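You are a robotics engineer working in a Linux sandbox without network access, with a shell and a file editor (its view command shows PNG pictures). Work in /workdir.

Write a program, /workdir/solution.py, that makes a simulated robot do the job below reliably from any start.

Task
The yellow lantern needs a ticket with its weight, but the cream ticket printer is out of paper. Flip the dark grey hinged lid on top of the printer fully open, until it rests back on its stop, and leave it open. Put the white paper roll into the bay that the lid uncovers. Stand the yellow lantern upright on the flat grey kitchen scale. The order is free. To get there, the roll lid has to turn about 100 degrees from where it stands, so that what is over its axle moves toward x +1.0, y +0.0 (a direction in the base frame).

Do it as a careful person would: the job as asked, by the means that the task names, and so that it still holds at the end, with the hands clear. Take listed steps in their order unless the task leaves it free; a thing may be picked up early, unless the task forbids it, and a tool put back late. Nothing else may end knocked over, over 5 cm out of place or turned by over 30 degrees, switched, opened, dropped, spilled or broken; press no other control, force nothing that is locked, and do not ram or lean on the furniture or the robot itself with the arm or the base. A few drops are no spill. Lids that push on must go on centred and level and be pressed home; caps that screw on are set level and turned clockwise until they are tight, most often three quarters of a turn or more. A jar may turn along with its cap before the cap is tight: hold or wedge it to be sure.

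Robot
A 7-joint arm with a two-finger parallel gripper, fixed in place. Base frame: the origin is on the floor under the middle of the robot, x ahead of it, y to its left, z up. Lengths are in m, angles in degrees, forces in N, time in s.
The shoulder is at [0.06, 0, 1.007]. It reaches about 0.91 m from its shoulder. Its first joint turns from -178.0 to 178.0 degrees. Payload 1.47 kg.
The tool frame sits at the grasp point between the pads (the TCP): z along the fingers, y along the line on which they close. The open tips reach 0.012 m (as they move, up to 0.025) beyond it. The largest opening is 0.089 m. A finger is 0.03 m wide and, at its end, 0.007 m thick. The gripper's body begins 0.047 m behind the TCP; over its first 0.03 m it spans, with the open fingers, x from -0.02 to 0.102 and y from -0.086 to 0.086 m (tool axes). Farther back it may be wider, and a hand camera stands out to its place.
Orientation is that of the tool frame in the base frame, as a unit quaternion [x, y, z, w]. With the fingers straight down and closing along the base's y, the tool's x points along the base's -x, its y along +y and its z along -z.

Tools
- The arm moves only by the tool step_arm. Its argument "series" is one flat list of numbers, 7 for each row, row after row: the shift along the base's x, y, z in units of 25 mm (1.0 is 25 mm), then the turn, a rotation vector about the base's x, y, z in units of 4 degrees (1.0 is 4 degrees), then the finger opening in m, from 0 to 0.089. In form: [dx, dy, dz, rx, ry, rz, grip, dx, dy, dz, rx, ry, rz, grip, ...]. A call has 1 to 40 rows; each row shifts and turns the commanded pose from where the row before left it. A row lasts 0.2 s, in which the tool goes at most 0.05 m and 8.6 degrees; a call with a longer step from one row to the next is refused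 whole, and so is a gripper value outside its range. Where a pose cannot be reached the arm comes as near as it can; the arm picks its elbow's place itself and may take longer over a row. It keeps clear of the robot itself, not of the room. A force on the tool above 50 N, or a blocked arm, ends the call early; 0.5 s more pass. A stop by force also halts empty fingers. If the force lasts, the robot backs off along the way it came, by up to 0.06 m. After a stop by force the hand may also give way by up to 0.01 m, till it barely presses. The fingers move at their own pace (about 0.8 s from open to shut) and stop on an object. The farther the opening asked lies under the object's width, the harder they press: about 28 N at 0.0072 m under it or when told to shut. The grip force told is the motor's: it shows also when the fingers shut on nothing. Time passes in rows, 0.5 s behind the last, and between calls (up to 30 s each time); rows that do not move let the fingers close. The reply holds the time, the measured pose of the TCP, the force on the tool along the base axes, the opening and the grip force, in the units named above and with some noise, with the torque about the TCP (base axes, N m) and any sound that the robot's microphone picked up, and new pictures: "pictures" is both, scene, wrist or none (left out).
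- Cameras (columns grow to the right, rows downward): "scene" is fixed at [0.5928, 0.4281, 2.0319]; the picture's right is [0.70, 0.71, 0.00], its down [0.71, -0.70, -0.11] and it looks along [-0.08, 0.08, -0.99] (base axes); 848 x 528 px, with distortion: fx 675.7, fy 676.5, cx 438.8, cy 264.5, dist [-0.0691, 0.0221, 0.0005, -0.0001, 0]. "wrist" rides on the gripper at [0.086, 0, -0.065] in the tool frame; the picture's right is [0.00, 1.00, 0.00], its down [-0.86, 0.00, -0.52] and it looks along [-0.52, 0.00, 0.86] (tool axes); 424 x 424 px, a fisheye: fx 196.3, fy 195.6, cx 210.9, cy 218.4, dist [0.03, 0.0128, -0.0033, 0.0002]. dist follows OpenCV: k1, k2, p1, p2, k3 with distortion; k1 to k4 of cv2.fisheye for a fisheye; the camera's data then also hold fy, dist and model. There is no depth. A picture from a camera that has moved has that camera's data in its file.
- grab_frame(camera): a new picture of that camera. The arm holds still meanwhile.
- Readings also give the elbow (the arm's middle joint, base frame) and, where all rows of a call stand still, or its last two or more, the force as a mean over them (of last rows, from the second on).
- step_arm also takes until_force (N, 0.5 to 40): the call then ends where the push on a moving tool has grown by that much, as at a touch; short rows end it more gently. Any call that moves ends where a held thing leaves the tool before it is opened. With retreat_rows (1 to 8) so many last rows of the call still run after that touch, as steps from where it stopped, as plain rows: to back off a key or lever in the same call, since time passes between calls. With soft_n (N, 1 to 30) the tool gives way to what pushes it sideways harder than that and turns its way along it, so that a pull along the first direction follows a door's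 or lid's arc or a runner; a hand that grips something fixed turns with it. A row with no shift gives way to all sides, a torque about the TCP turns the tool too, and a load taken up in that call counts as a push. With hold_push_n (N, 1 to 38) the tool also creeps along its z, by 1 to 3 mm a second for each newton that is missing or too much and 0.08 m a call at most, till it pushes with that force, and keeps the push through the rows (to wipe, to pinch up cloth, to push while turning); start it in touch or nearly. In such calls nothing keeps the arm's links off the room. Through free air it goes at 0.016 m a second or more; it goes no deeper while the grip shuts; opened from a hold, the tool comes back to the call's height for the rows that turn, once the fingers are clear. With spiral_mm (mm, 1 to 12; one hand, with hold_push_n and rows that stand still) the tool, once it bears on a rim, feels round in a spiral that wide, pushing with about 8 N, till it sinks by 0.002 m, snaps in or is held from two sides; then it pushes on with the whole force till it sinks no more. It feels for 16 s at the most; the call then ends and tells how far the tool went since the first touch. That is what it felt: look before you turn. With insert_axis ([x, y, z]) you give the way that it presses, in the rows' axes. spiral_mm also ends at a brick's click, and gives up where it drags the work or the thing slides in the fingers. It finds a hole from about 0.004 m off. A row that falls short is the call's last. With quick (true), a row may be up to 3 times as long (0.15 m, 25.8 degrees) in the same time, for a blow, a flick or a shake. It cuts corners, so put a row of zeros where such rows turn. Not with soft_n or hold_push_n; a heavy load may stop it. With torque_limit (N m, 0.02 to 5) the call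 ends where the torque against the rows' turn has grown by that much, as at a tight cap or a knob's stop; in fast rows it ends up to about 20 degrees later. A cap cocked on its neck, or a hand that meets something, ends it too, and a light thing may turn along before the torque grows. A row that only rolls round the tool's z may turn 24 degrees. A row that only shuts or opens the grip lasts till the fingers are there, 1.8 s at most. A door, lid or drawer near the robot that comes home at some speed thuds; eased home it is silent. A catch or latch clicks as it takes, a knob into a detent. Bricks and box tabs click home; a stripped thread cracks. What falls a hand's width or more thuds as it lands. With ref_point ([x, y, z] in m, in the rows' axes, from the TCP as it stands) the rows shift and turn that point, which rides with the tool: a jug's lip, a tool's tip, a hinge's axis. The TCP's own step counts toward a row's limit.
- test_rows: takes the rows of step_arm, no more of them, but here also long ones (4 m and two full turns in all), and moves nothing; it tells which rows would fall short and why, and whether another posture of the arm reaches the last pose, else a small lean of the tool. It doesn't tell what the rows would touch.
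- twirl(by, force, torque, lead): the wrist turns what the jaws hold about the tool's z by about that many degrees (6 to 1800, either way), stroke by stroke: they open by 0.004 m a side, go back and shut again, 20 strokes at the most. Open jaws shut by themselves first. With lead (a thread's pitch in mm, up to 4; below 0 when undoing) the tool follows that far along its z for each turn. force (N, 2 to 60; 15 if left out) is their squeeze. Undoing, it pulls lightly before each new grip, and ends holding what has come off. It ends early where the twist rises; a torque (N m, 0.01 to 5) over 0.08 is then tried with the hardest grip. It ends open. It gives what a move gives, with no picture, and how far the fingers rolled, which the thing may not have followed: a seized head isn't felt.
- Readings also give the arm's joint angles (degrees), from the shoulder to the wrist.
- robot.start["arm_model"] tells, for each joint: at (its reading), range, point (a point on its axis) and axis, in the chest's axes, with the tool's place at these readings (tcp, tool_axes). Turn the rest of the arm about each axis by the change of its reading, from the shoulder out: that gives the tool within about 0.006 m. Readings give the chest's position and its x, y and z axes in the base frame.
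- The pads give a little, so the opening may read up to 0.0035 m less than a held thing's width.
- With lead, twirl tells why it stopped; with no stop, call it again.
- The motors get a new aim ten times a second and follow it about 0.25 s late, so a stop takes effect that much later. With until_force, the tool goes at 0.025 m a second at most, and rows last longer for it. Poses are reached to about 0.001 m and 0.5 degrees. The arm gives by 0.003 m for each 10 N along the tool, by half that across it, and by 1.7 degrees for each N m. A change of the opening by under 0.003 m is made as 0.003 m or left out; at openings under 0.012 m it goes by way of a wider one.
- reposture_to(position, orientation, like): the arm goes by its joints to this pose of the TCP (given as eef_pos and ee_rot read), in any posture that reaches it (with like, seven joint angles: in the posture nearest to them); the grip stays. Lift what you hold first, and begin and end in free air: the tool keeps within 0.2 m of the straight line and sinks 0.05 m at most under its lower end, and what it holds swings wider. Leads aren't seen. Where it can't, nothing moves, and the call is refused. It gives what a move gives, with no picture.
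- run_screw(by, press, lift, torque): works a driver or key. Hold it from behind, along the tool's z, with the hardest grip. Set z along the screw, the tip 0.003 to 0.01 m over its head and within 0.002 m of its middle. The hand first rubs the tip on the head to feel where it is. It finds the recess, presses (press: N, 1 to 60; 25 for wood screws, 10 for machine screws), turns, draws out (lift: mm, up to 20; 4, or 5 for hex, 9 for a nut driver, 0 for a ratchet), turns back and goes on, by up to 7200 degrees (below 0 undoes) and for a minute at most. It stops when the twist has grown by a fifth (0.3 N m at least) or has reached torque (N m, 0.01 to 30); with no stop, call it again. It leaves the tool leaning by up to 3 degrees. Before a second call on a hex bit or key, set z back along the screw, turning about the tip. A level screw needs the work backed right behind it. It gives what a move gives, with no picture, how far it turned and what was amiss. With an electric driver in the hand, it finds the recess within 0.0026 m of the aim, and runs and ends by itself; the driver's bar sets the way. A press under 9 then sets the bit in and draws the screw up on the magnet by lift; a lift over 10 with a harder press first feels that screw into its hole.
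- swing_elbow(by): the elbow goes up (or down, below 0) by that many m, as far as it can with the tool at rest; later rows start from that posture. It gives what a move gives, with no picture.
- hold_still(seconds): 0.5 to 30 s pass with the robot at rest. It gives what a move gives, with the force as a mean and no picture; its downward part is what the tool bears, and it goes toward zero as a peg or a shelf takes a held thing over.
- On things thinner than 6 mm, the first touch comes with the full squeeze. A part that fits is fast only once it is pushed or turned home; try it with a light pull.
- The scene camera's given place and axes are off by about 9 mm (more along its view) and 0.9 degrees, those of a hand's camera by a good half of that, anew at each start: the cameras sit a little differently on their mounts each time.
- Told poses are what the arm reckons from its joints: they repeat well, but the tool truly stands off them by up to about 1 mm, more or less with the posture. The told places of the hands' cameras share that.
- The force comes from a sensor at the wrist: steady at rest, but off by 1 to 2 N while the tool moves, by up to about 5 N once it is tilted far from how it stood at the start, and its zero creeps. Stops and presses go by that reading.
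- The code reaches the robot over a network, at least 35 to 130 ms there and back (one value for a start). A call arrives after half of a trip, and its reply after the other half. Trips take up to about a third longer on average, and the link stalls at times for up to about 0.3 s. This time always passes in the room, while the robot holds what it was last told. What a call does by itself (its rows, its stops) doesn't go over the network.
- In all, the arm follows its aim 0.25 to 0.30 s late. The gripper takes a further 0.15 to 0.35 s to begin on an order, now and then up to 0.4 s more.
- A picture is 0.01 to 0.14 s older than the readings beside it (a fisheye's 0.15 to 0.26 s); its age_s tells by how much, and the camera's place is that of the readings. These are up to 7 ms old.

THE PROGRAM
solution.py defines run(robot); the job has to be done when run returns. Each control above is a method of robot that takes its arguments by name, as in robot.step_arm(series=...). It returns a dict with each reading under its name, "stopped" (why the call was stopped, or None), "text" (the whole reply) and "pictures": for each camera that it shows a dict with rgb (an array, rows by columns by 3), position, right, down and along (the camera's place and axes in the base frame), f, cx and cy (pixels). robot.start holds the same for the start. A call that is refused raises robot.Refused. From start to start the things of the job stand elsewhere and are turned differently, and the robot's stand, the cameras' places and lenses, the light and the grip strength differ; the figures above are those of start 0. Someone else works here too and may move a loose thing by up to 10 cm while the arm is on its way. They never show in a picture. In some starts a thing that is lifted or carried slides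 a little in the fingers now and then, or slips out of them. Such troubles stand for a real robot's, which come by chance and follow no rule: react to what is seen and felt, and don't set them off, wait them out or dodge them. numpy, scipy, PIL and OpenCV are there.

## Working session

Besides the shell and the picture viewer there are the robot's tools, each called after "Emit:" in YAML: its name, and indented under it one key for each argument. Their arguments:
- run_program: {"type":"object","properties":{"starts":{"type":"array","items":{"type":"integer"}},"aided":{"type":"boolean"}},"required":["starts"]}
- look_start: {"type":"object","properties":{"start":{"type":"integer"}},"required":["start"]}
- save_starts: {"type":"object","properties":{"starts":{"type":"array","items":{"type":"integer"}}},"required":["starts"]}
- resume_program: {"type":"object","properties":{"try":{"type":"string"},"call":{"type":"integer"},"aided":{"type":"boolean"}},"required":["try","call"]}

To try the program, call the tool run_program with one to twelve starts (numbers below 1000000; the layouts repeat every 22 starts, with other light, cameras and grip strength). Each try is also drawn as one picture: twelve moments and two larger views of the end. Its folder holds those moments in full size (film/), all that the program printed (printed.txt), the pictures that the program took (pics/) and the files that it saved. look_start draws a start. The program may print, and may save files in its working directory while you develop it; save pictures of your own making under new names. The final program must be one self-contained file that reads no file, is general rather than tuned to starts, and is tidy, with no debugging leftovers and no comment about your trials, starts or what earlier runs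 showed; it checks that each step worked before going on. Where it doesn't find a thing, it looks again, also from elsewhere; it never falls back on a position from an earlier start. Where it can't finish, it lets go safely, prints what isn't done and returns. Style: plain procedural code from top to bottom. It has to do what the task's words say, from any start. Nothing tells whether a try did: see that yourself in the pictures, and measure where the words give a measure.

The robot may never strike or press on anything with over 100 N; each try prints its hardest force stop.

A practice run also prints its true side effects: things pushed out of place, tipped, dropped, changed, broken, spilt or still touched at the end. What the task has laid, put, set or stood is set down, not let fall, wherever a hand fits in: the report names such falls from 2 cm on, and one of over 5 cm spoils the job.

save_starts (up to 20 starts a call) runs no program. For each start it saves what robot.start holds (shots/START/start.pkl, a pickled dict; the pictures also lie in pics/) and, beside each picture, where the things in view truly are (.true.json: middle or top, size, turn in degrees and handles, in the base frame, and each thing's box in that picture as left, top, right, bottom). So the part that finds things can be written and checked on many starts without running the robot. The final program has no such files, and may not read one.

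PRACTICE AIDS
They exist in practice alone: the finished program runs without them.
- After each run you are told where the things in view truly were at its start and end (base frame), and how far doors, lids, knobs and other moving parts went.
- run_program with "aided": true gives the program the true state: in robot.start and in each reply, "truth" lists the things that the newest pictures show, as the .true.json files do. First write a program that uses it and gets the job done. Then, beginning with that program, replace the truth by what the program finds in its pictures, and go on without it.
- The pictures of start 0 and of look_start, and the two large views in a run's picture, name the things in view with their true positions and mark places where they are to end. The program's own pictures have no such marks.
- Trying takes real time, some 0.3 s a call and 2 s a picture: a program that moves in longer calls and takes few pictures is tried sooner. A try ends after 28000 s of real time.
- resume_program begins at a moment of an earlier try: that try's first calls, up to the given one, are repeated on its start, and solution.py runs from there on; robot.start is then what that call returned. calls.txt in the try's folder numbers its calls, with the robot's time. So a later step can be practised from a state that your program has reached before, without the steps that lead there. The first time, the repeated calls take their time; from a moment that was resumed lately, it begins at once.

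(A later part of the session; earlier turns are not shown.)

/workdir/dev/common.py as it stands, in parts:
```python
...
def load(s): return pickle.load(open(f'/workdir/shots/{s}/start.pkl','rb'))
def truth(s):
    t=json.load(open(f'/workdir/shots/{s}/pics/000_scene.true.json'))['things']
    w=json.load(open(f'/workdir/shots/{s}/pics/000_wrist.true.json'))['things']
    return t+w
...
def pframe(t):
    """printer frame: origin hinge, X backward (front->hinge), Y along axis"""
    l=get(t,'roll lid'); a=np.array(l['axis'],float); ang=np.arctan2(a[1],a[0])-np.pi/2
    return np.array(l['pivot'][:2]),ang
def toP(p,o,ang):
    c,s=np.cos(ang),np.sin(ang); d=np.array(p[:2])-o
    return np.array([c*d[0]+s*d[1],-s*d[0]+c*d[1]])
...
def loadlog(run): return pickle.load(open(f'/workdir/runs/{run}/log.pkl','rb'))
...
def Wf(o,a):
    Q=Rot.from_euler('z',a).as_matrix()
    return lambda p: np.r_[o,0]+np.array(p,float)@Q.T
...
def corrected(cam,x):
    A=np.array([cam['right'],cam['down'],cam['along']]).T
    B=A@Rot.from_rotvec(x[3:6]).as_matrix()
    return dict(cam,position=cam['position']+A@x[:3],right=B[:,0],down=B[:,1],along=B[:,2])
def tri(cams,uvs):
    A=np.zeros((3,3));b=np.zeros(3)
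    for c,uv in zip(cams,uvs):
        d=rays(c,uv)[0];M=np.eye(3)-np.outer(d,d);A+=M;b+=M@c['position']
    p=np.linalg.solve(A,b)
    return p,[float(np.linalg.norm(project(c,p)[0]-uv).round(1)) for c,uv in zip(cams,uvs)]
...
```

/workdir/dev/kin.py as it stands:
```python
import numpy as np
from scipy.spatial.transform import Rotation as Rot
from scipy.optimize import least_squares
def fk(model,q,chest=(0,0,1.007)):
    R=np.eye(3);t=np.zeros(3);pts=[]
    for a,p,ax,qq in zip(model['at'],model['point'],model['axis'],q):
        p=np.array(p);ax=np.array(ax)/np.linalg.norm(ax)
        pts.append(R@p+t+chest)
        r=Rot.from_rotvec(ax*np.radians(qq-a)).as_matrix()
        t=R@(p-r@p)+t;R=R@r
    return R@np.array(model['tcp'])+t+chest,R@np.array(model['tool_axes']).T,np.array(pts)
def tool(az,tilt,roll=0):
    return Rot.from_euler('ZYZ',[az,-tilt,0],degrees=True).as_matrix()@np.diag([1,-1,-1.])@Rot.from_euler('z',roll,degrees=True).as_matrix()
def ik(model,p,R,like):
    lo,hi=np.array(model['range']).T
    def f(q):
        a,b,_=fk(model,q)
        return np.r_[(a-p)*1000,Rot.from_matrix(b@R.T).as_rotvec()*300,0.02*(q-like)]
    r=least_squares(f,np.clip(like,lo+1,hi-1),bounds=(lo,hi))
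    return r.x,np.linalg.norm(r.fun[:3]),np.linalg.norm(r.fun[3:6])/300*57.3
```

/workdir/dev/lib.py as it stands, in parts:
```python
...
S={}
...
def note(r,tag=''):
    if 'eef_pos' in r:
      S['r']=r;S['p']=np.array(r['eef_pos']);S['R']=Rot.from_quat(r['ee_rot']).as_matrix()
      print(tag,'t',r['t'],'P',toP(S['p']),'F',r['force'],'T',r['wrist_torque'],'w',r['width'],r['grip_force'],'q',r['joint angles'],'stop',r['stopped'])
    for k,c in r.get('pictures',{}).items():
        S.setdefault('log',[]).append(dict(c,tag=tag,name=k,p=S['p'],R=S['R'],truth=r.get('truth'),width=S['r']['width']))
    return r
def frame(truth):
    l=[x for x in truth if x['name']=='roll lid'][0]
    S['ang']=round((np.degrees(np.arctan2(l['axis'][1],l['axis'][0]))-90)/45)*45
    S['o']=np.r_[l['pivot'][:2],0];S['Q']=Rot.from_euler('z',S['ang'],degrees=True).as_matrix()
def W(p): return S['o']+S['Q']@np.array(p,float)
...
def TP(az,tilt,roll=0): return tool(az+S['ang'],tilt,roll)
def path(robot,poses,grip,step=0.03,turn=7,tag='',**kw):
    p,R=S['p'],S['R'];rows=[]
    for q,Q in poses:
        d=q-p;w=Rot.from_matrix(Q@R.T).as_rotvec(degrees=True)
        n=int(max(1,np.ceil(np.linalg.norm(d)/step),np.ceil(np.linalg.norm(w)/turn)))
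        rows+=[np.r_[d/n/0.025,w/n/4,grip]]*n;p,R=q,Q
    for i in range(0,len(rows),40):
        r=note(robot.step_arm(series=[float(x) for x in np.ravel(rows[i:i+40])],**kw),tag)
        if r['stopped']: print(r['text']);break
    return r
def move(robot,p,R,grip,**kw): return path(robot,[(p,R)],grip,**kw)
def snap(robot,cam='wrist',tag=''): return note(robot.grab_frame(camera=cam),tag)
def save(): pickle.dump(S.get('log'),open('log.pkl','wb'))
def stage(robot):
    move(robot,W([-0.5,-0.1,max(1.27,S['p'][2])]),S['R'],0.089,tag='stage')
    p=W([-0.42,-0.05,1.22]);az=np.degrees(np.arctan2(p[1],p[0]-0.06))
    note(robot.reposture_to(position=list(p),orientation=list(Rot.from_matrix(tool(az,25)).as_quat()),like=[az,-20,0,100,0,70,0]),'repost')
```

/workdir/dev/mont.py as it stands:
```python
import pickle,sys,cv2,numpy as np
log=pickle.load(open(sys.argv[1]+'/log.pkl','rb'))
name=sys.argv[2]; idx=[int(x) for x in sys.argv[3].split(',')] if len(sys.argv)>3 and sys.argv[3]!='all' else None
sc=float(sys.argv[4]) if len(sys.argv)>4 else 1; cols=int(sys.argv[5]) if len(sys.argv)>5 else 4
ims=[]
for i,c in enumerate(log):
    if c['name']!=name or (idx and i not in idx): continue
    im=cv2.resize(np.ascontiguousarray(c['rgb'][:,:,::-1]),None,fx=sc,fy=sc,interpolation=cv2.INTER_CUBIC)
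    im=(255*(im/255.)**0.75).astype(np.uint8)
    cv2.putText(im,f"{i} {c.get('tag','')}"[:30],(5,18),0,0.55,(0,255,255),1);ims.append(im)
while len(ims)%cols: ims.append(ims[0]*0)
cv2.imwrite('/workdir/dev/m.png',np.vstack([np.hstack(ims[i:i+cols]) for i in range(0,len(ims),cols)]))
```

View /workdir/dev/a.png

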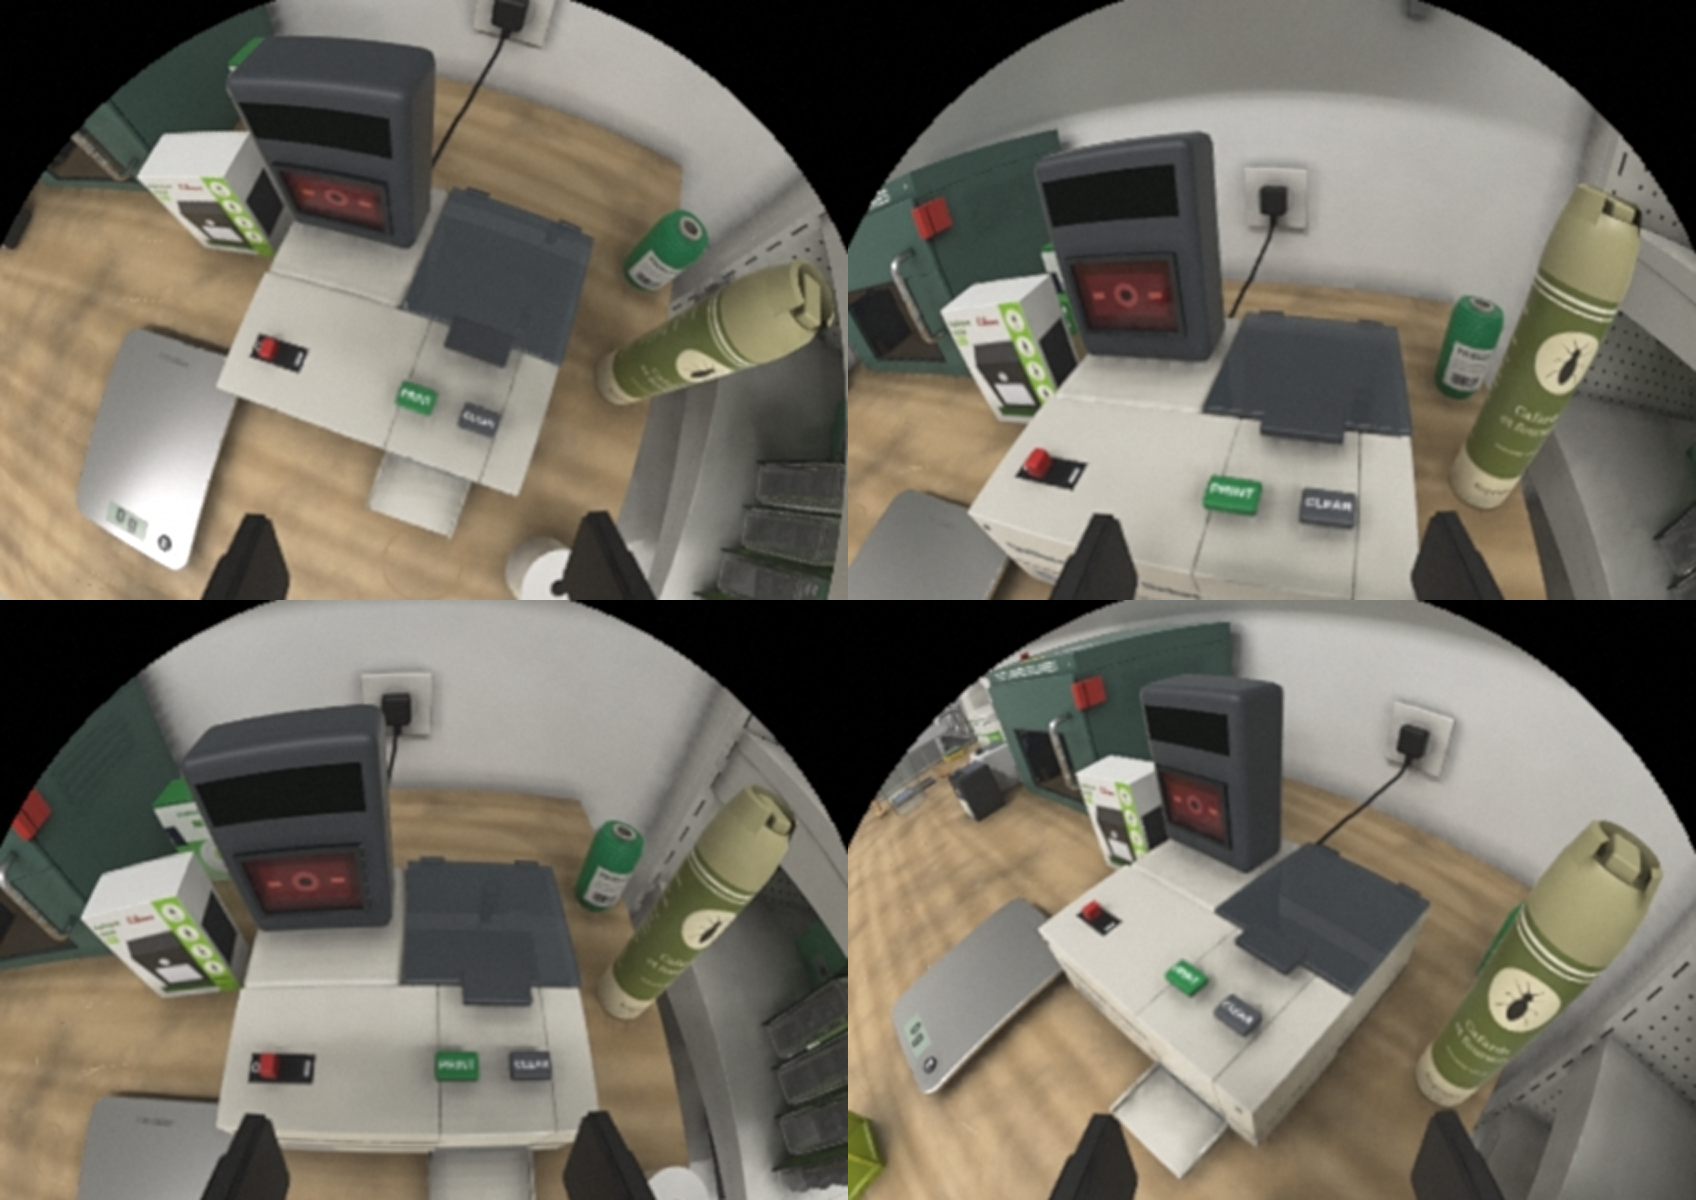

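```bash
cd /workdir/dev && python3 - <<'E'
from common import *
from kin import *
np.set_printoptions(precision=4,suppress=True,linewidth=200)
L=loadlog('004_start12');o,a=pframe(truth(12));W=Wf(o,a);x=np.load('x004.npy')
pk={'towerBFR':{4:(412,247),7:(362,360),8:(385,325),9:(397,270)},'towerTFR':{4:(402,88),7:(350,138),8:(372,135),9:(392,98)},
'towerTBR':{4:(433,50),9:(433,84)},
'dTL':{4:(241,103),7:(193,183),8:(196,185),9:(297,106)},'dTR':{4:(389,118),7:(330,163),8:(361,163),9:(381,114)},
'dBR':{4:(391,158),7:(330,214),8:(365,213),9:(382,157)},'dBL':{4:(256,139),7:(202,226),8:(209,225),9:(303,141)},'ring':{4:(336,197),7:(279,294),8:(305,281),9:(347,203)},
'deckFL':{4:(217,386),7:(122,512),9:(191,330),8:(217,530)},'deckFR':{4:(517,494),9:(405,520)},'trayL':{4:(369,503),9:(265,510)},'trayR':{4:(449,536),9:(333,575)},
'red':{4:(266,347),7:(190,461),8:(268,463),9:(243,309)},'cornerBack':{4:(680,165),8:(580,200)}}
for k,v in pk.items():
    p,e=tri([corrected(L[i],x) for i in v],[np.array(p)/2-0.25 for p in v.values()]);print(k,toP(p,o,a),p[2].round(4),e)
m=load(0)['arm_model']
np.set_printoptions(precision=3)
for sh in ([-0.706,-0.397],[-0.689,-0.439]):
  for th in (0,50,80,100):
    t=np.radians(th);p=np.array([-0.13*np.cos(t)+0.007*np.sin(t)-sh[0]+0.06,0.003-sh[1],0.989+0.13*np.sin(t)+0.007*np.cos(t)])
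    out=[]
    for tilt in (20,35,50,65,80,95):
        q,e,er=ik(m,p,tool(0,tilt),np.array([35,30,0,90,-30,30,30.]));out.append(f'{tilt}: j4={q[3]:.0f} j5={q[4]:.0f} j6={q[5]:.0f} e={e:.0f}')
    print(sh,th,out)
E
```

```text
towerBFR [-0.0698  0.0731] 0.9876 [1.4, 1.6, 1.7, 1.2]
towerTFR [-0.066  0.072] 1.1283 [3.2, 4.3, 1.3, 2.0]
towerTBR [-0.0281  0.0725] 1.1299 [0.3, 0.2]
dTL [-0.0732  0.1657] 1.1155 [0.7, 1.1, 0.2, 0.5]
dTR [-0.0732  0.0778] 1.1164 [0.7, 1.0, 0.9, 0.3]
dBR [-0.0741  0.079 ] 1.0873 [0.3, 1.1, 0.9, 0.6]
dBL [-0.0724  0.1682] 1.0863 [1.4, 1.1, 1.8, 1.2]
ring [-0.0736  0.1219] 1.0378 [0.2, 0.4, 0.4, 0.5]
deckFL [-0.2176  0.1774] 0.9803 [0.3, 1.0, 0.3, 1.6]
deckFR [-0.218  -0.0619] 0.9751 [0.3, 0.4]
trayL [-0.2696  0.0426] 0.9055 [0.7, 0.8]
trayR [-0.2708 -0.0343] 0.9103 [0.6, 0.7]
red [-0.1775  0.1446] 0.9886 [0.8, 0.8, 0.4, 0.1]
cornerBack [ 0.2431 -0.1774] 0.9148 [0.3, 0.3]
[-0.706, -0.397] 0 ['20: j4=70 j5=-16 j6=61 e=0', '35: j4=87 j5=-30 j6=42 e=0', '50: j4=97 j5=-55 j6=31 e=0', '65: j4=100 j5=-90 j6=35 e=0', '80: j4=104 j5=-114 j6=50 e=0', '95: j4=107 j5=-126 j6=66 e=0']
[-0.706, -0.397] 50 ['20: j4=23 j5=-1 j6=85 e=13', '35: j4=59 j5=-23 j6=59 e=0', '50: j4=78 j5=-40 j6=39 e=0', '65: j4=87 j5=-69 j6=31 e=0', '80: j4=91 j5=-103 j6=39 e=0', '95: j4=95 j5=-124 j6=54 e=0']
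[-0.706, -0.397] 80 ['20: j4=23 j5=-0 j6=78 e=47', '35: j4=23 j5=-1 j6=70 e=14', '50: j4=54 j5=-30 j6=46 e=0', '65: j4=70 j5=-49 j6=28 e=0', '80: j4=74 j5=-89 j6=28 e=0', '95: j4=78 j5=-121 j6=44 e=0']
[-0.706, -0.397] 100 ['20: j4=23 j5=-0 j6=73 e=67', '35: j4=23 j5=-1 j6=64 e=36', '50: j4=23 j5=-3 j6=54 e=6', '65: j4=54 j5=-40 j6=30 e=0', '80: j4=62 j5=-57 j6=16 e=0', '95: j4=64 j5=-114 j6=36 e=0']
[-0.689, -0.439] 0 ['20: j4=63 j5=-17 j6=64 e=0', '35: j4=82 j5=-30 j6=46 e=0', '50: j4=92 j5=-53 j6=35 e=0', '65: j4=96 j5=-85 j6=38 e=0', '80: j4=100 j5=-108 j6=52 e=0', '95: j4=101 j5=-121 j6=67 e=0']
[-0.689, -0.439] 50 ['20: j4=23 j5=-1 j6=84 e=20', '35: j4=50 j5=-24 j6=64 e=0', '50: j4=72 j5=-39 j6=44 e=0', '65: j4=82 j5=-66 j6=35 e=0', '80: j4=86 j5=-98 j6=42 e=0', '95: j4=90 j5=-119 j6=56 e=0']
[-0.689, -0.439] 80 ['20: j4=23 j5=-0 j6=78 e=52', '35: j4=23 j5=-1 j6=70 e=21', '50: j4=44 j5=-30 j6=52 e=0', '65: j4=64 j5=-48 j6=33 e=0', '80: j4=70 j5=-81 j6=30 e=0', '95: j4=74 j5=-114 j6=45 e=0']
[-0.689, -0.439] 100 ['20: j4=23 j5=-0 j6=73 e=72', '35: j4=23 j5=-1 j6=64 e=42', '50: j4=23 j5=-2 j6=55 e=13', '65: j4=46 j5=-39 j6=36 e=0', '80: j4=57 j5=-60 j6=23 e=0', '95: j4=59 j5=-103 j6=35 e=0']
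```

```bash
cd /workdir && cat > dev/e2.py <<'E'
def lidnow():
    for x in S['log'][-1]['truth']:
        if x['name']=='roll lid': return x['now']
def run(robot):
    T=robot.start['truth'];frame(T);note(robot.start,'start')
    stage(robot)
    t0=35;R=TP(0,t0);Y=0.0035
    corner=np.array([-0.015,0,0.022])
    c=W([-0.131,Y,1.03])
    move(robot,W([-0.22,Y,1.12]),R,0.058,tag='a')
    move(robot,c-R@corner,R,0.058,tag='b');snap(robot,tag='above')
    move(robot,S['p']-[0,0,0.055],R,0.058,step=0.003,until_force=4,tag='touch');snap(robot,tag='touch')
    print('corner',toP(S['p']+S['R']@corner))
    move(robot,S['p']+[0,0,0.003],R,0.058,tag='up')
    move(robot,S['p'],R,0.036,tag='pinch');move(robot,S['p'],R,0.036,tag='pinch');snap(robot,tag='pinch')
    piv=np.array([-0.130,Y,0.995]);loc=S['R'].T@(W(piv)-S['p']);print('loc',loc)
    h=np.array([0,Y,0.989])
    def pose(a):
        q=h+Rot.from_euler('y',a,degrees=True).apply(piv-h);R=TP(0,t0+0.3*a)
        return W(q)-R@loc,R
    for a,b in ((0,10),(10,30),(30,50),(50,70),(70,85),(85,96)):
        r=path(robot,[pose(x) for x in np.linspace(a,b,9)[1:]],0.036,tag=f'arc{b}')
        snap(robot,tag=f'arc{b}');print('lid',lidnow())
        if r['stopped']: break
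    snap(robot,'scene',tag='arc')
    move(robot,S['p'],S['R'],0.055,tag='open');move(robot,S['p'],S['R'],0.055,tag='open');snap(robot,tag='open');print('lid',lidnow())
    move(robot,S['p']-0.08*S['R'][:,2],S['R'],0.055,tag='back');snap(robot,tag='back');print('lid',lidnow())
    for p,a,t in (([-0.17,0,1.12],10,30),([-0.14,0,1.17],15,35),([-0.2,0,1.08],10,45),([-0.2,-0.04,1.15],30,35),([-0.2,0.05,1.15],0,35),([-0.3,0.0,1.15],20,35)):
        move(robot,W(p),TP(a,t),0.055,tag='v');move(robot,W(p),TP(a,t),0.055,tag='v')
        snap(robot,tag=str((p,a,t)))
    print('lid',lidnow())
    snap(robot,'scene',tag='end')
    save()
E
cat dev/lib.py dev/e2.py > solution.py
```

```text
(no output)
```

Emit:
run_program:
  starts: [12]
  aided: true

```text
start 12: the program ran to its end; ended at 54 s after 48 calls; force stops 0; side effects: none; picture: runs/005_start12/film.png
truly, at the start (base frame, m): roll lid middle [0.793, -0.169, 0.99], turned to -0.0 degrees (shut 0.0, open 100.0); ticket paper roll middle [0.554, -0.109, 0.93], turned 163.0 degrees; yellow tealight lantern middle [0.629, 0.319, 0.967], turned 133.0 degrees; kitchen scale pan top [0.84, 0.178, 0.918], turned -135.0 degrees; olive cockroach spray can middle [0.315, -0.382, 1.215], turned -153.0 degrees
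truly, at the end (base frame, m): roll lid middle [0.863, -0.238, 1.057], turned to 88.1 degrees (shut 0.0, open 100.0); ticket paper roll middle [0.554, -0.109, 0.93], turned 163.0 degrees; printer roll bay top [0.821, -0.192, 0.912], turned -134.0 degrees; yellow tealight lantern middle [0.629, 0.319, 0.967], turned 133.0 degrees; kitchen scale pan top [0.84, 0.178, 0.918], turned -135.0 degrees; clear key middle [0.723, -0.126, 0.992], slid to -0.0 (shut 0.0, open 0.003); print key middle [0.754, -0.093, 0.992], slid to -0.0 (shut 0.0, open 0.003); printer power switch middle [0.834, -0.011, 0.991], slid to 0.0 (shut 0.0, open 0.012); olive cockroach spray can middle [0.682, -0.265, 1.017], turned -135.0 degrees; price ticket printer middle [0.805, -0.101, 1.017], turned -134.0 degrees; kitchen scale tare button middle [0.728, 0.213, 0.919], slid to -0.0 (shut 0.0, open 0.002); kitchen scale middle [0.827, 0.191, 0.909], turned -135.0 degrees; solar wall light box middle [1.001, 0.011, 0.968], turned -131.0 degrees; green twine spool middle [0.774, -0.357, 0.95], turned -135.0 degrees
truly, parts that move: roll lid turns from 0 (shut) to 100 (open) degrees: -0 at the start, -0 to 88.1 on the way, 88.1 at the end; clear key slides from 0 (shut) to 3 (open) mm: -0 at the start, -0 to -0 on the way, -0 at the end; print key slides from 0 (shut) to 3 (open) mm: -0 at the start, -0 to -0 on the way, -0 at the end; printer power switch slides from 0 (shut) to 12 (open) mm: 0 at the start, 0 to 0 on the way, 0 at the end; kitchen scale tare button slides from 0 (shut) to 2 (open) mm: -0 at the start, -0 to -0 on the way, -0 at the end
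0.41, 0.4, 0.34] w 0.0449 24.7 q [-4.2, 36.3, -9.0, 64.3, -46.1, 35.7, 62.6] stop None
lid 83.9
arc96 t 32.8 P [0.0091 0.0033 1.1325] F [-2.3, 2.1, -12.5] T [0.42, 0.52, 0.56] w 0.0449 24.1 q [-4.8, 41.2, -11.0, 58.9, -47.9, 33.1, 64.9] stop None
lid 87.7
open t 35.1 P [0.0098 0.0019 1.1353] F [-0.3, -0.2, -0.3] T [-0.05, -0.06, 0.06] w 0.0544 0.1 q [-3.8, 41.0, -12.9, 59.6, -49.9, 31.9, 68.2] stop None
open t 35.9 P [0.01   0.0016 1.1351] F [-0.3, -0.3, -0.3] T [-0.04, -0.05, 0.08] w 0.0544 0.1 q [-3.8, 41.0, -12.9, 59.6, -49.8, 32.0, 68.2] stop None
lid 88.1
back t 37.4 P [-0.0624  0.0017  1.169 ] F [-0.2, 0.2, 0.1] T [-0.05, -0.02, 0.03] w 0.0544 0.0 q [4.3, 25.9, -15.6, 76.9, -56.4, 34.2, 74.9] stop None
lid 88.1
v t 39.3 P [-0.1701 -0.0004  1.1188] F [0.2, 0.0, -0.1] T [-0.02, 0.01, 0.01] w 0.0544 0.0 q [-4.4, 18.3, 0.5, 78.8, -18.2, 58.1, 37.2] stop None
v t 40.2 P [-0.1703  0.0008  1.1204] F [-0.2, -0.1, -0.3] T [-0.02, -0.05, 0.02] w 0.0544 0.0 q [-4.5, 18.3, 0.6, 78.7, -17.7, 58.0, 37.2] stop None
v t 41.3 P [-0.1398  0.0004  1.1698] F [0.5, 0.1, -0.6] T [-0.06, 0.0, -0.02] w 0.0544 0.0 q [-6.7, 20.7, 0.8, 70.2, -16.3, 57.7, 29.2] stop None
v t 42.3 P [-0.1399 -0.0005  1.1705] F [-0.2, 0.2, 0.1] T [-0.04, -0.03, 0.01] w 0.0544 0.1 q [-6.8, 20.0, 0.8, 71.5, -16.5, 56.5, 28.9] stop None
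v t 43.9 P [-0.2    -0.0001  1.0798] F [0.2, -0.2, -0.1] T [0.0, 0.0, 0.02] w 0.0544 0.0 q [1.2, 7.7, -3.5, 105.2, -41.7, 34.7, 60.9] stop None
v t 44.8 P [-0.1997 -0.0003  1.0798] F [-0.2, -0.3, -0.3] T [-0.01, -0.05, 0.05] w 0.0544 0.1 q [1.1, 7.5, -3.6, 105.5, -41.5, 34.1, 61.0] stop None
v t 46.5 P [-0.2004 -0.0396  1.1503] F [0.0, 0.0, -0.2] T [-0.01, -0.03, 0.02] w 0.0544 0.1 q [-6.5, 2.4, -2.2, 98.4, -5.4, 44.5, 9.0] stop None
v t 47.3 P [-0.1997 -0.0403  1.1498] F [0.0, 0.0, -0.1] T [-0.02, -0.01, 0.01] w 0.0544 0.1 q [-6.6, 2.4, -2.3, 98.6, -4.6, 44.1, 8.6] stop None
v t 49.9 P [-0.2002  0.0497  1.1503] F [-0.3, 0.0, -0.3] T [-0.02, -0.06, 0.03] w 0.0544 0.1 q [6.2, 22.8, -2.6, 68.4, -26.7, 66.7, 54.7] stop None
v t 51.5 P [-0.2002  0.0497  1.1502] F [-0.3, 0.1, -0.2] T [-0.04, -0.05, 0.03] w 0.0544 0.0 q [6.2, 22.8, -2.6, 68.4, -26.6, 66.7, 54.7] stop None
v t 53.2 P [-0.3001  0.0001  1.1494] F [-0.2, 0.1, 0.1] T [-0.02, -0.03, 0.01] w 0.0544 0.0 q [5.2, -5.2, -0.4, 105.6, -22.1, 50.3, 39.7] stop None
v t 54.1 P [-0.2998  0.0001  1.1503] F [-0.1, 0.0, -0.3] T [-0.02, -0.04, 0.01] w 0.0544 0.0 q [5.2, -5.1, -0.4, 105.3, -22.0, 50.6, 39.6] stop None
lid 88.1
```

```bash
cd /workdir && head -30 runs/005_start12/printed.txt | cut -c1-220; cat runs/005_start12/calls.txt | head -30 | cut -c1-150; python3 dev/mont.py runs/005_start12 wrist 2,3,4,5,6,7,8,9,10,12,13,14,15,16,17,18 1 4; python3 - <<'E'
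import pickle
L=pickle.load(open('/workdir/runs/005_start12/log.pkl','rb'))
for c in L:
    print(c['tag'],[(x['pivot'],x['now']) for x in c['truth'] if x['name']=='roll lid'])
print([x for x in L[-2]['truth'] if 'bay' in x['name']])
E
```

```text
start t 0.0 P [-0.5044 -0.1778  1.259 ] F [0.0, 0.0, 0.0] T [0.0, 0.0, 0.0] w 0.0887 0.0 q [72.9, -34.1, -36.0, 87.0, -22.3, 119.8, -149.6] stop None
stage t 1.4 P [-0.5003 -0.0999  1.2701] F [-0.1, 0.3, -0.1] T [-0.03, -0.02, 0.0] w 0.0887 0.0 q [79.8, -17.2, -50.1, 73.9, -14.7, 116.6, -155.7] stop None
repost t 5.2 P [-0.42   -0.0498  1.22  ] F [-0.2, 0.1, 0.2] T [-0.02, -0.02, 0.0] w 0.0887 0.2 q [6.3, -21.1, -0.5, 105.2, -0.3, 70.7, 0.3] stop None
a t 8.4 P [-0.2197  0.0033  1.121 ] F [0.0, 0.3, -0.2] T [-0.07, -0.03, -0.01] w 0.058 0.0 q [-1.3, 10.9, 3.9, 89.3, -30.6, 58.1, 58.6] stop None
b t 10.0 P [-0.1314  0.0033  1.0562] F [0.1, 0.2, -0.6] T [-0.07, -0.01, -0.01] w 0.058 0.1 q [-5.5, 25.0, 1.4, 80.5, -29.6, 50.6, 54.7] stop None
touch t 14.4 P [-0.1319  0.0036  1.0107] F [-0.1, 0.2, 0.8] T [-0.02, 0.03, 0.01] w 0.058 0.0 q [-4.8, 25.9, -0.1, 86.3, -32.3, 44.0, 58.9] stop stopped in row 19: the force on the tool changed by as much as was asked; t
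t: 14.4
eef_pos: [0.7493, -0.1222, 1.0107]
ee_rot: [0.881, -0.364, 0.28, 0.116]
force: [-0.1, 0.2, 0.8]
wrist_torque: [-0.02, 0.03, 0.01]
width: 0.058
grip_force: 0.0
joint angles: [-4.8, 25.9, -0.1, 86.3, -32.3, 44.0, 58.9]
elbow: [0.2349, -0.015, 1.248]
joints allow a turn about the tool's z of: [160.0, -240.0]
chest position: [0.0002, 0.0, 1.0069]
chest axes: [[1.0, 0.0, 0.0], [0.0, 1.0, 0.0], [0.0, 0.0, 1.0]]
stopped in row 19: the force on the tool changed by as much as was asked; the commanded pose now lies on the row's line, as far along as the tool got
corner [-0.1314  0.0036  0.9841]
up t 15.4 P [-0.1315  0.0037  1.0137] F [-0.1, 0.2, -0.5] T [-0.07, -0.04, 0.01] w 0.058 0.0 q [-5.0, 26.1, 0.2, 85.5, -31.5, 45.0, 58.0] stop None
pinch t 16.7 P [-0.1317  0.0027  1.0134] F [-2.7, -0.9, 0.6] T [-0.1, 0.1, 0.03] w 0.0449 23.9 q [-4.8, 25.8, -0.1, 86.0, -32.1, 44.5, 58.6] stop None
pinch t 17.6 P [-0.1315  0.0028  1.0135] F [-2.1, -1.3, 0.3] T [-0.41, 0.2, -0.23] w 0.0449 23.7 q [-4.9, 26.0, 0.0, 85.7, -31.8, 44.8, 58.3] stop None
loc [-0.0094 -0.0008  0.016 ]
arc10 t 19.9 P [-0.1285  0.0035  1.0366] F [3.1, -2.5, -2.7] T [0.0, 0.09, 0.02] w 0.0449 24.2 q [-4.0, 24.4, -0.9, 85.7, -33.9, 44.2, 59.6] stop None
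lid 11.1
arc30 t 22.3 P [-0.1138  0.003   1.0759] F [2.1, -0.7, -3.7] T [0.07, -0.06, -0.27] w 0.0449 23.7 q [-2.7, 23.9, -2.9, 82.9, -37.9, 44.0, 61.0] stop None
lid 31.6
arc50 t 24.6 P [-0.0851  0.0023  1.1085] F [3.1, -1.3, -7.1] T [0.09, 0.11, -0.26] w 0.0449 24.2 q [-2.2, 26.3, -5.1, 77.4, -41.6, 42.7, 62.0] stop None
lid 53.1
1 1.4 s step_arm
2 5.2 s reposture_to
3 8.4 s step_arm
4 10.0 s step_arm
5 10.1 s grab_frame
6 14.4 s step_arm
7 14.5 s grab_frame
8 15.4 s step_arm
9 16.7 s step_arm
10 17.6 s step_arm
11 17.6 s grab_frame
12 19.9 s step_arm
13 20.0 s grab_frame
14 22.3 s step_arm
15 22.4 s grab_frame
16 24.6 s step_arm
17 24.7 s grab_frame
18 28.0 s step_arm
19 28.1 s grab_frame
20 30.3 s step_arm
21 30.4 s grab_frame
22 32.8 s step_arm
23 32.9 s grab_frame
24 32.9 s grab_frame
25 35.1 s step_arm
26 35.9 s step_arm
27 36.0 s grab_frame
28 37.4 s step_arm
29 37.5 s grab_frame
30 39.3 s step_arm
start [([0.84, -0.218, 0.989], -0.0)]
start [([0.84, -0.218, 0.989], -0.0)]
above [([0.84, -0.218, 0.989], -0.0)]
touch [([0.84, -0.218, 0.989], -0.0)]
pinch [([0.841, -0.219, 0.989], 0.0)]
arc10 [([0.842, -0.219, 0.989], 11.1)]
arc30 [([0.84, -0.219, 0.989], 31.6)]
arc50 [([0.839, -0.219, 0.989], 53.1)]
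arc70 [([0.841, -0.219, 0.992], 74.1)]
arc85 [([0.85, -0.228, 0.991], 83.9)]
arc96 [([0.863, -0.24, 0.99], 87.7)]
arc [([0.863, -0.24, 0.99], 87.7)]
open [([0.863, -0.24, 0.989], 88.1)]
back [([0.863, -0.24, 0.989], 88.1)]
([-0.17, 0, 1.12], 10, 30) [([0.863, -0.24, 0.989], 88.1)]
([-0.14, 0, 1.17], 15, 35) [([0.863, -0.24, 0.989], 88.1)]
([-0.2, 0, 1.08], 10, 45) [([0.863, -0.24, 0.989], 88.1)]
([-0.2, -0.04, 1.15], 30, 35) [([0.863, -0.24, 0.989], 88.1)]
([-0.2, 0.05, 1.15], 0, 35) [([0.863, -0.24, 0.989], 88.1)]
([-0.3, 0.0, 1.15], 20, 35) [([0.863, -0.24, 0.989], 88.1)]
end [([0.863, -0.24, 0.989], 88.1)]
[{'name': 'printer roll bay', 'top': [0.821, -0.192, 0.912], 'size': [0.112, 0.108], 'yaw': -134.0}]
```

View /workdir/dev/m.png

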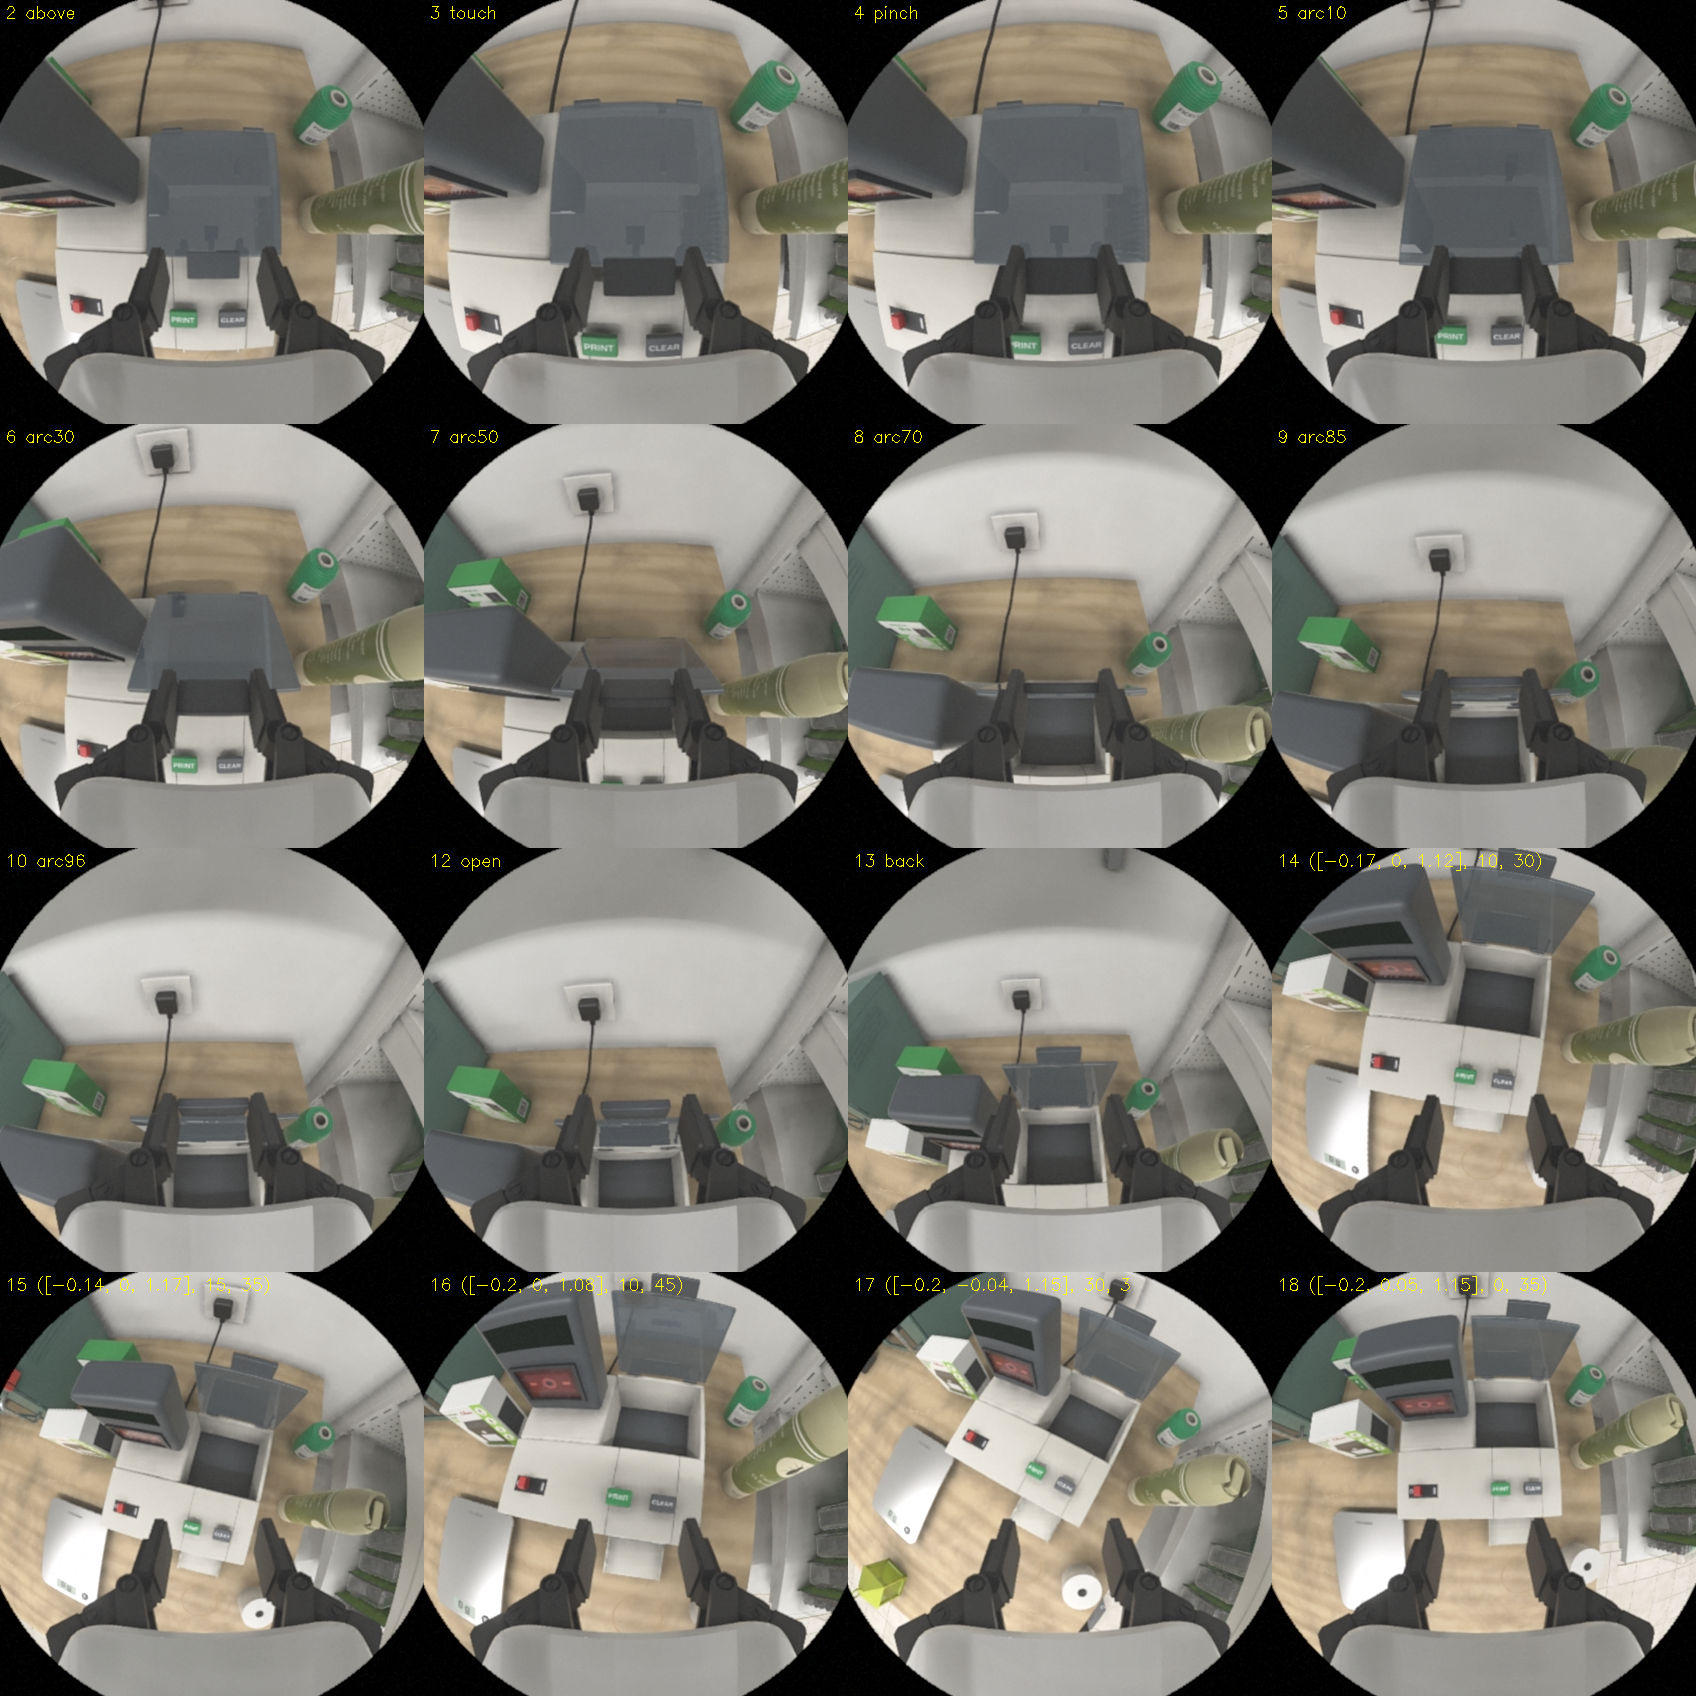

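```bash
cd /workdir && python3 - <<'E'
s=open('dev/lib.py').read()
s=s.replace("""print(tag,'t',r['t'],'P',toP(S['p']),'F',r['force'],'T',r['wrist_torque'],'w',r['width'],r['grip_force'],'q',r['joint angles'],'stop',r['stopped'])""","""print(tag,'t',r['t'],'P',toP(S['p']),'F',(S['Q'].T@r['force']).round(1),'w',r['width'],r['grip_force'],'STOP' if r['stopped'] else '')""").replace("print(r['text']);break","break")
open('dev/lib.py','w').write(s)
E
cat > dev/e3.py <<'E'
def lidnow():
    for x in S['log'][-1]['truth']:
        if x['name']=='roll lid': print('   lid',x['now'],toP(x['pivot']).round(3))
def run(robot):
    T=robot.start['truth'];frame(T);note(robot.start,'start')
    stage(robot)
    t0=35;R=TP(0,t0);Y=0.0035
    corner=np.array([-0.015,0,0.022])
    c=W([-0.131,Y,1.0])
    move(robot,W([-0.22,Y,1.12]),R,0.058,tag='a')
    move(robot,c-R@corner,R,0.058,tag='b')
    move(robot,S['p']-[0,0,0.025],R,0.058,step=0.003,until_force=4,tag='touch')
    move(robot,S['p']+[0,0,0.003],R,0.058,tag='up')
    move(robot,S['p'],R,0.036,tag='pinch');move(robot,S['p'],R,0.036,tag='pinch')
    piv=np.array([-0.126,Y,0.995]);loc=S['R'].T@(W(piv)-S['p'])
    h=np.array([0,Y,0.989])
    def pose(a):
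        q=h+Rot.from_euler('y',a,degrees=True).apply(piv-h)*(1-0.003*a/50/0.126);R=TP(0,t0)
        return W(q)-R@loc,R
    for a,b in ((0,5),(5,15),(15,30),(30,45),(45,52)):
        r=path(robot,[pose(x) for x in np.linspace(a,b,6)[1:]],0.036,tag=f'arc{b}')
        snap(robot,tag=f'arc{b}');lidnow()
        if r['stopped']: break
    move(robot,S['p'],S['R'],0.056,tag='open');snap(robot,tag='open');lidnow()
    move(robot,S['p']-0.05*S['R'][:,2]+W([-0.04,0,0])-W([0,0,0]),S['R'],0.056,tag='back');robot.hold_still(seconds=2);snap(robot,tag='back');lidnow()
    R=TP(10,65);tip=np.array([0.015,0,0.025])
    move(robot,W([-0.16,Y,1.085])-R@tip,R,0.0,tag='shut');move(robot,S['p'],R,0.0,tag='shut');snap(robot,tag='shut');lidnow()
    def pose(a): return W(h+Rot.from_euler('y',a,degrees=True).apply([-0.105,0,-0.002]))-R@tip,R
    move(robot,*pose(40),0.0,tag='under');snap(robot,tag='under');lidnow()
    for a,b in ((40,55),(55,70),(70,85),(85,95),(95,100),(100,104)):
        r=path(robot,[pose(x) for x in np.linspace(a,b,6)[1:]],0.0,tag=f'push{b}',until_force=6)
        snap(robot,tag=f'push{b}');lidnow()
        if r['stopped']: break
    move(robot,S['p']-0.08*S['R'][:,2],S['R'],0.0,tag='back');snap(robot,tag='back');lidnow()
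    save()
E
cat dev/lib.py dev/e3.py > solution.py
```

```text
(no output)
```

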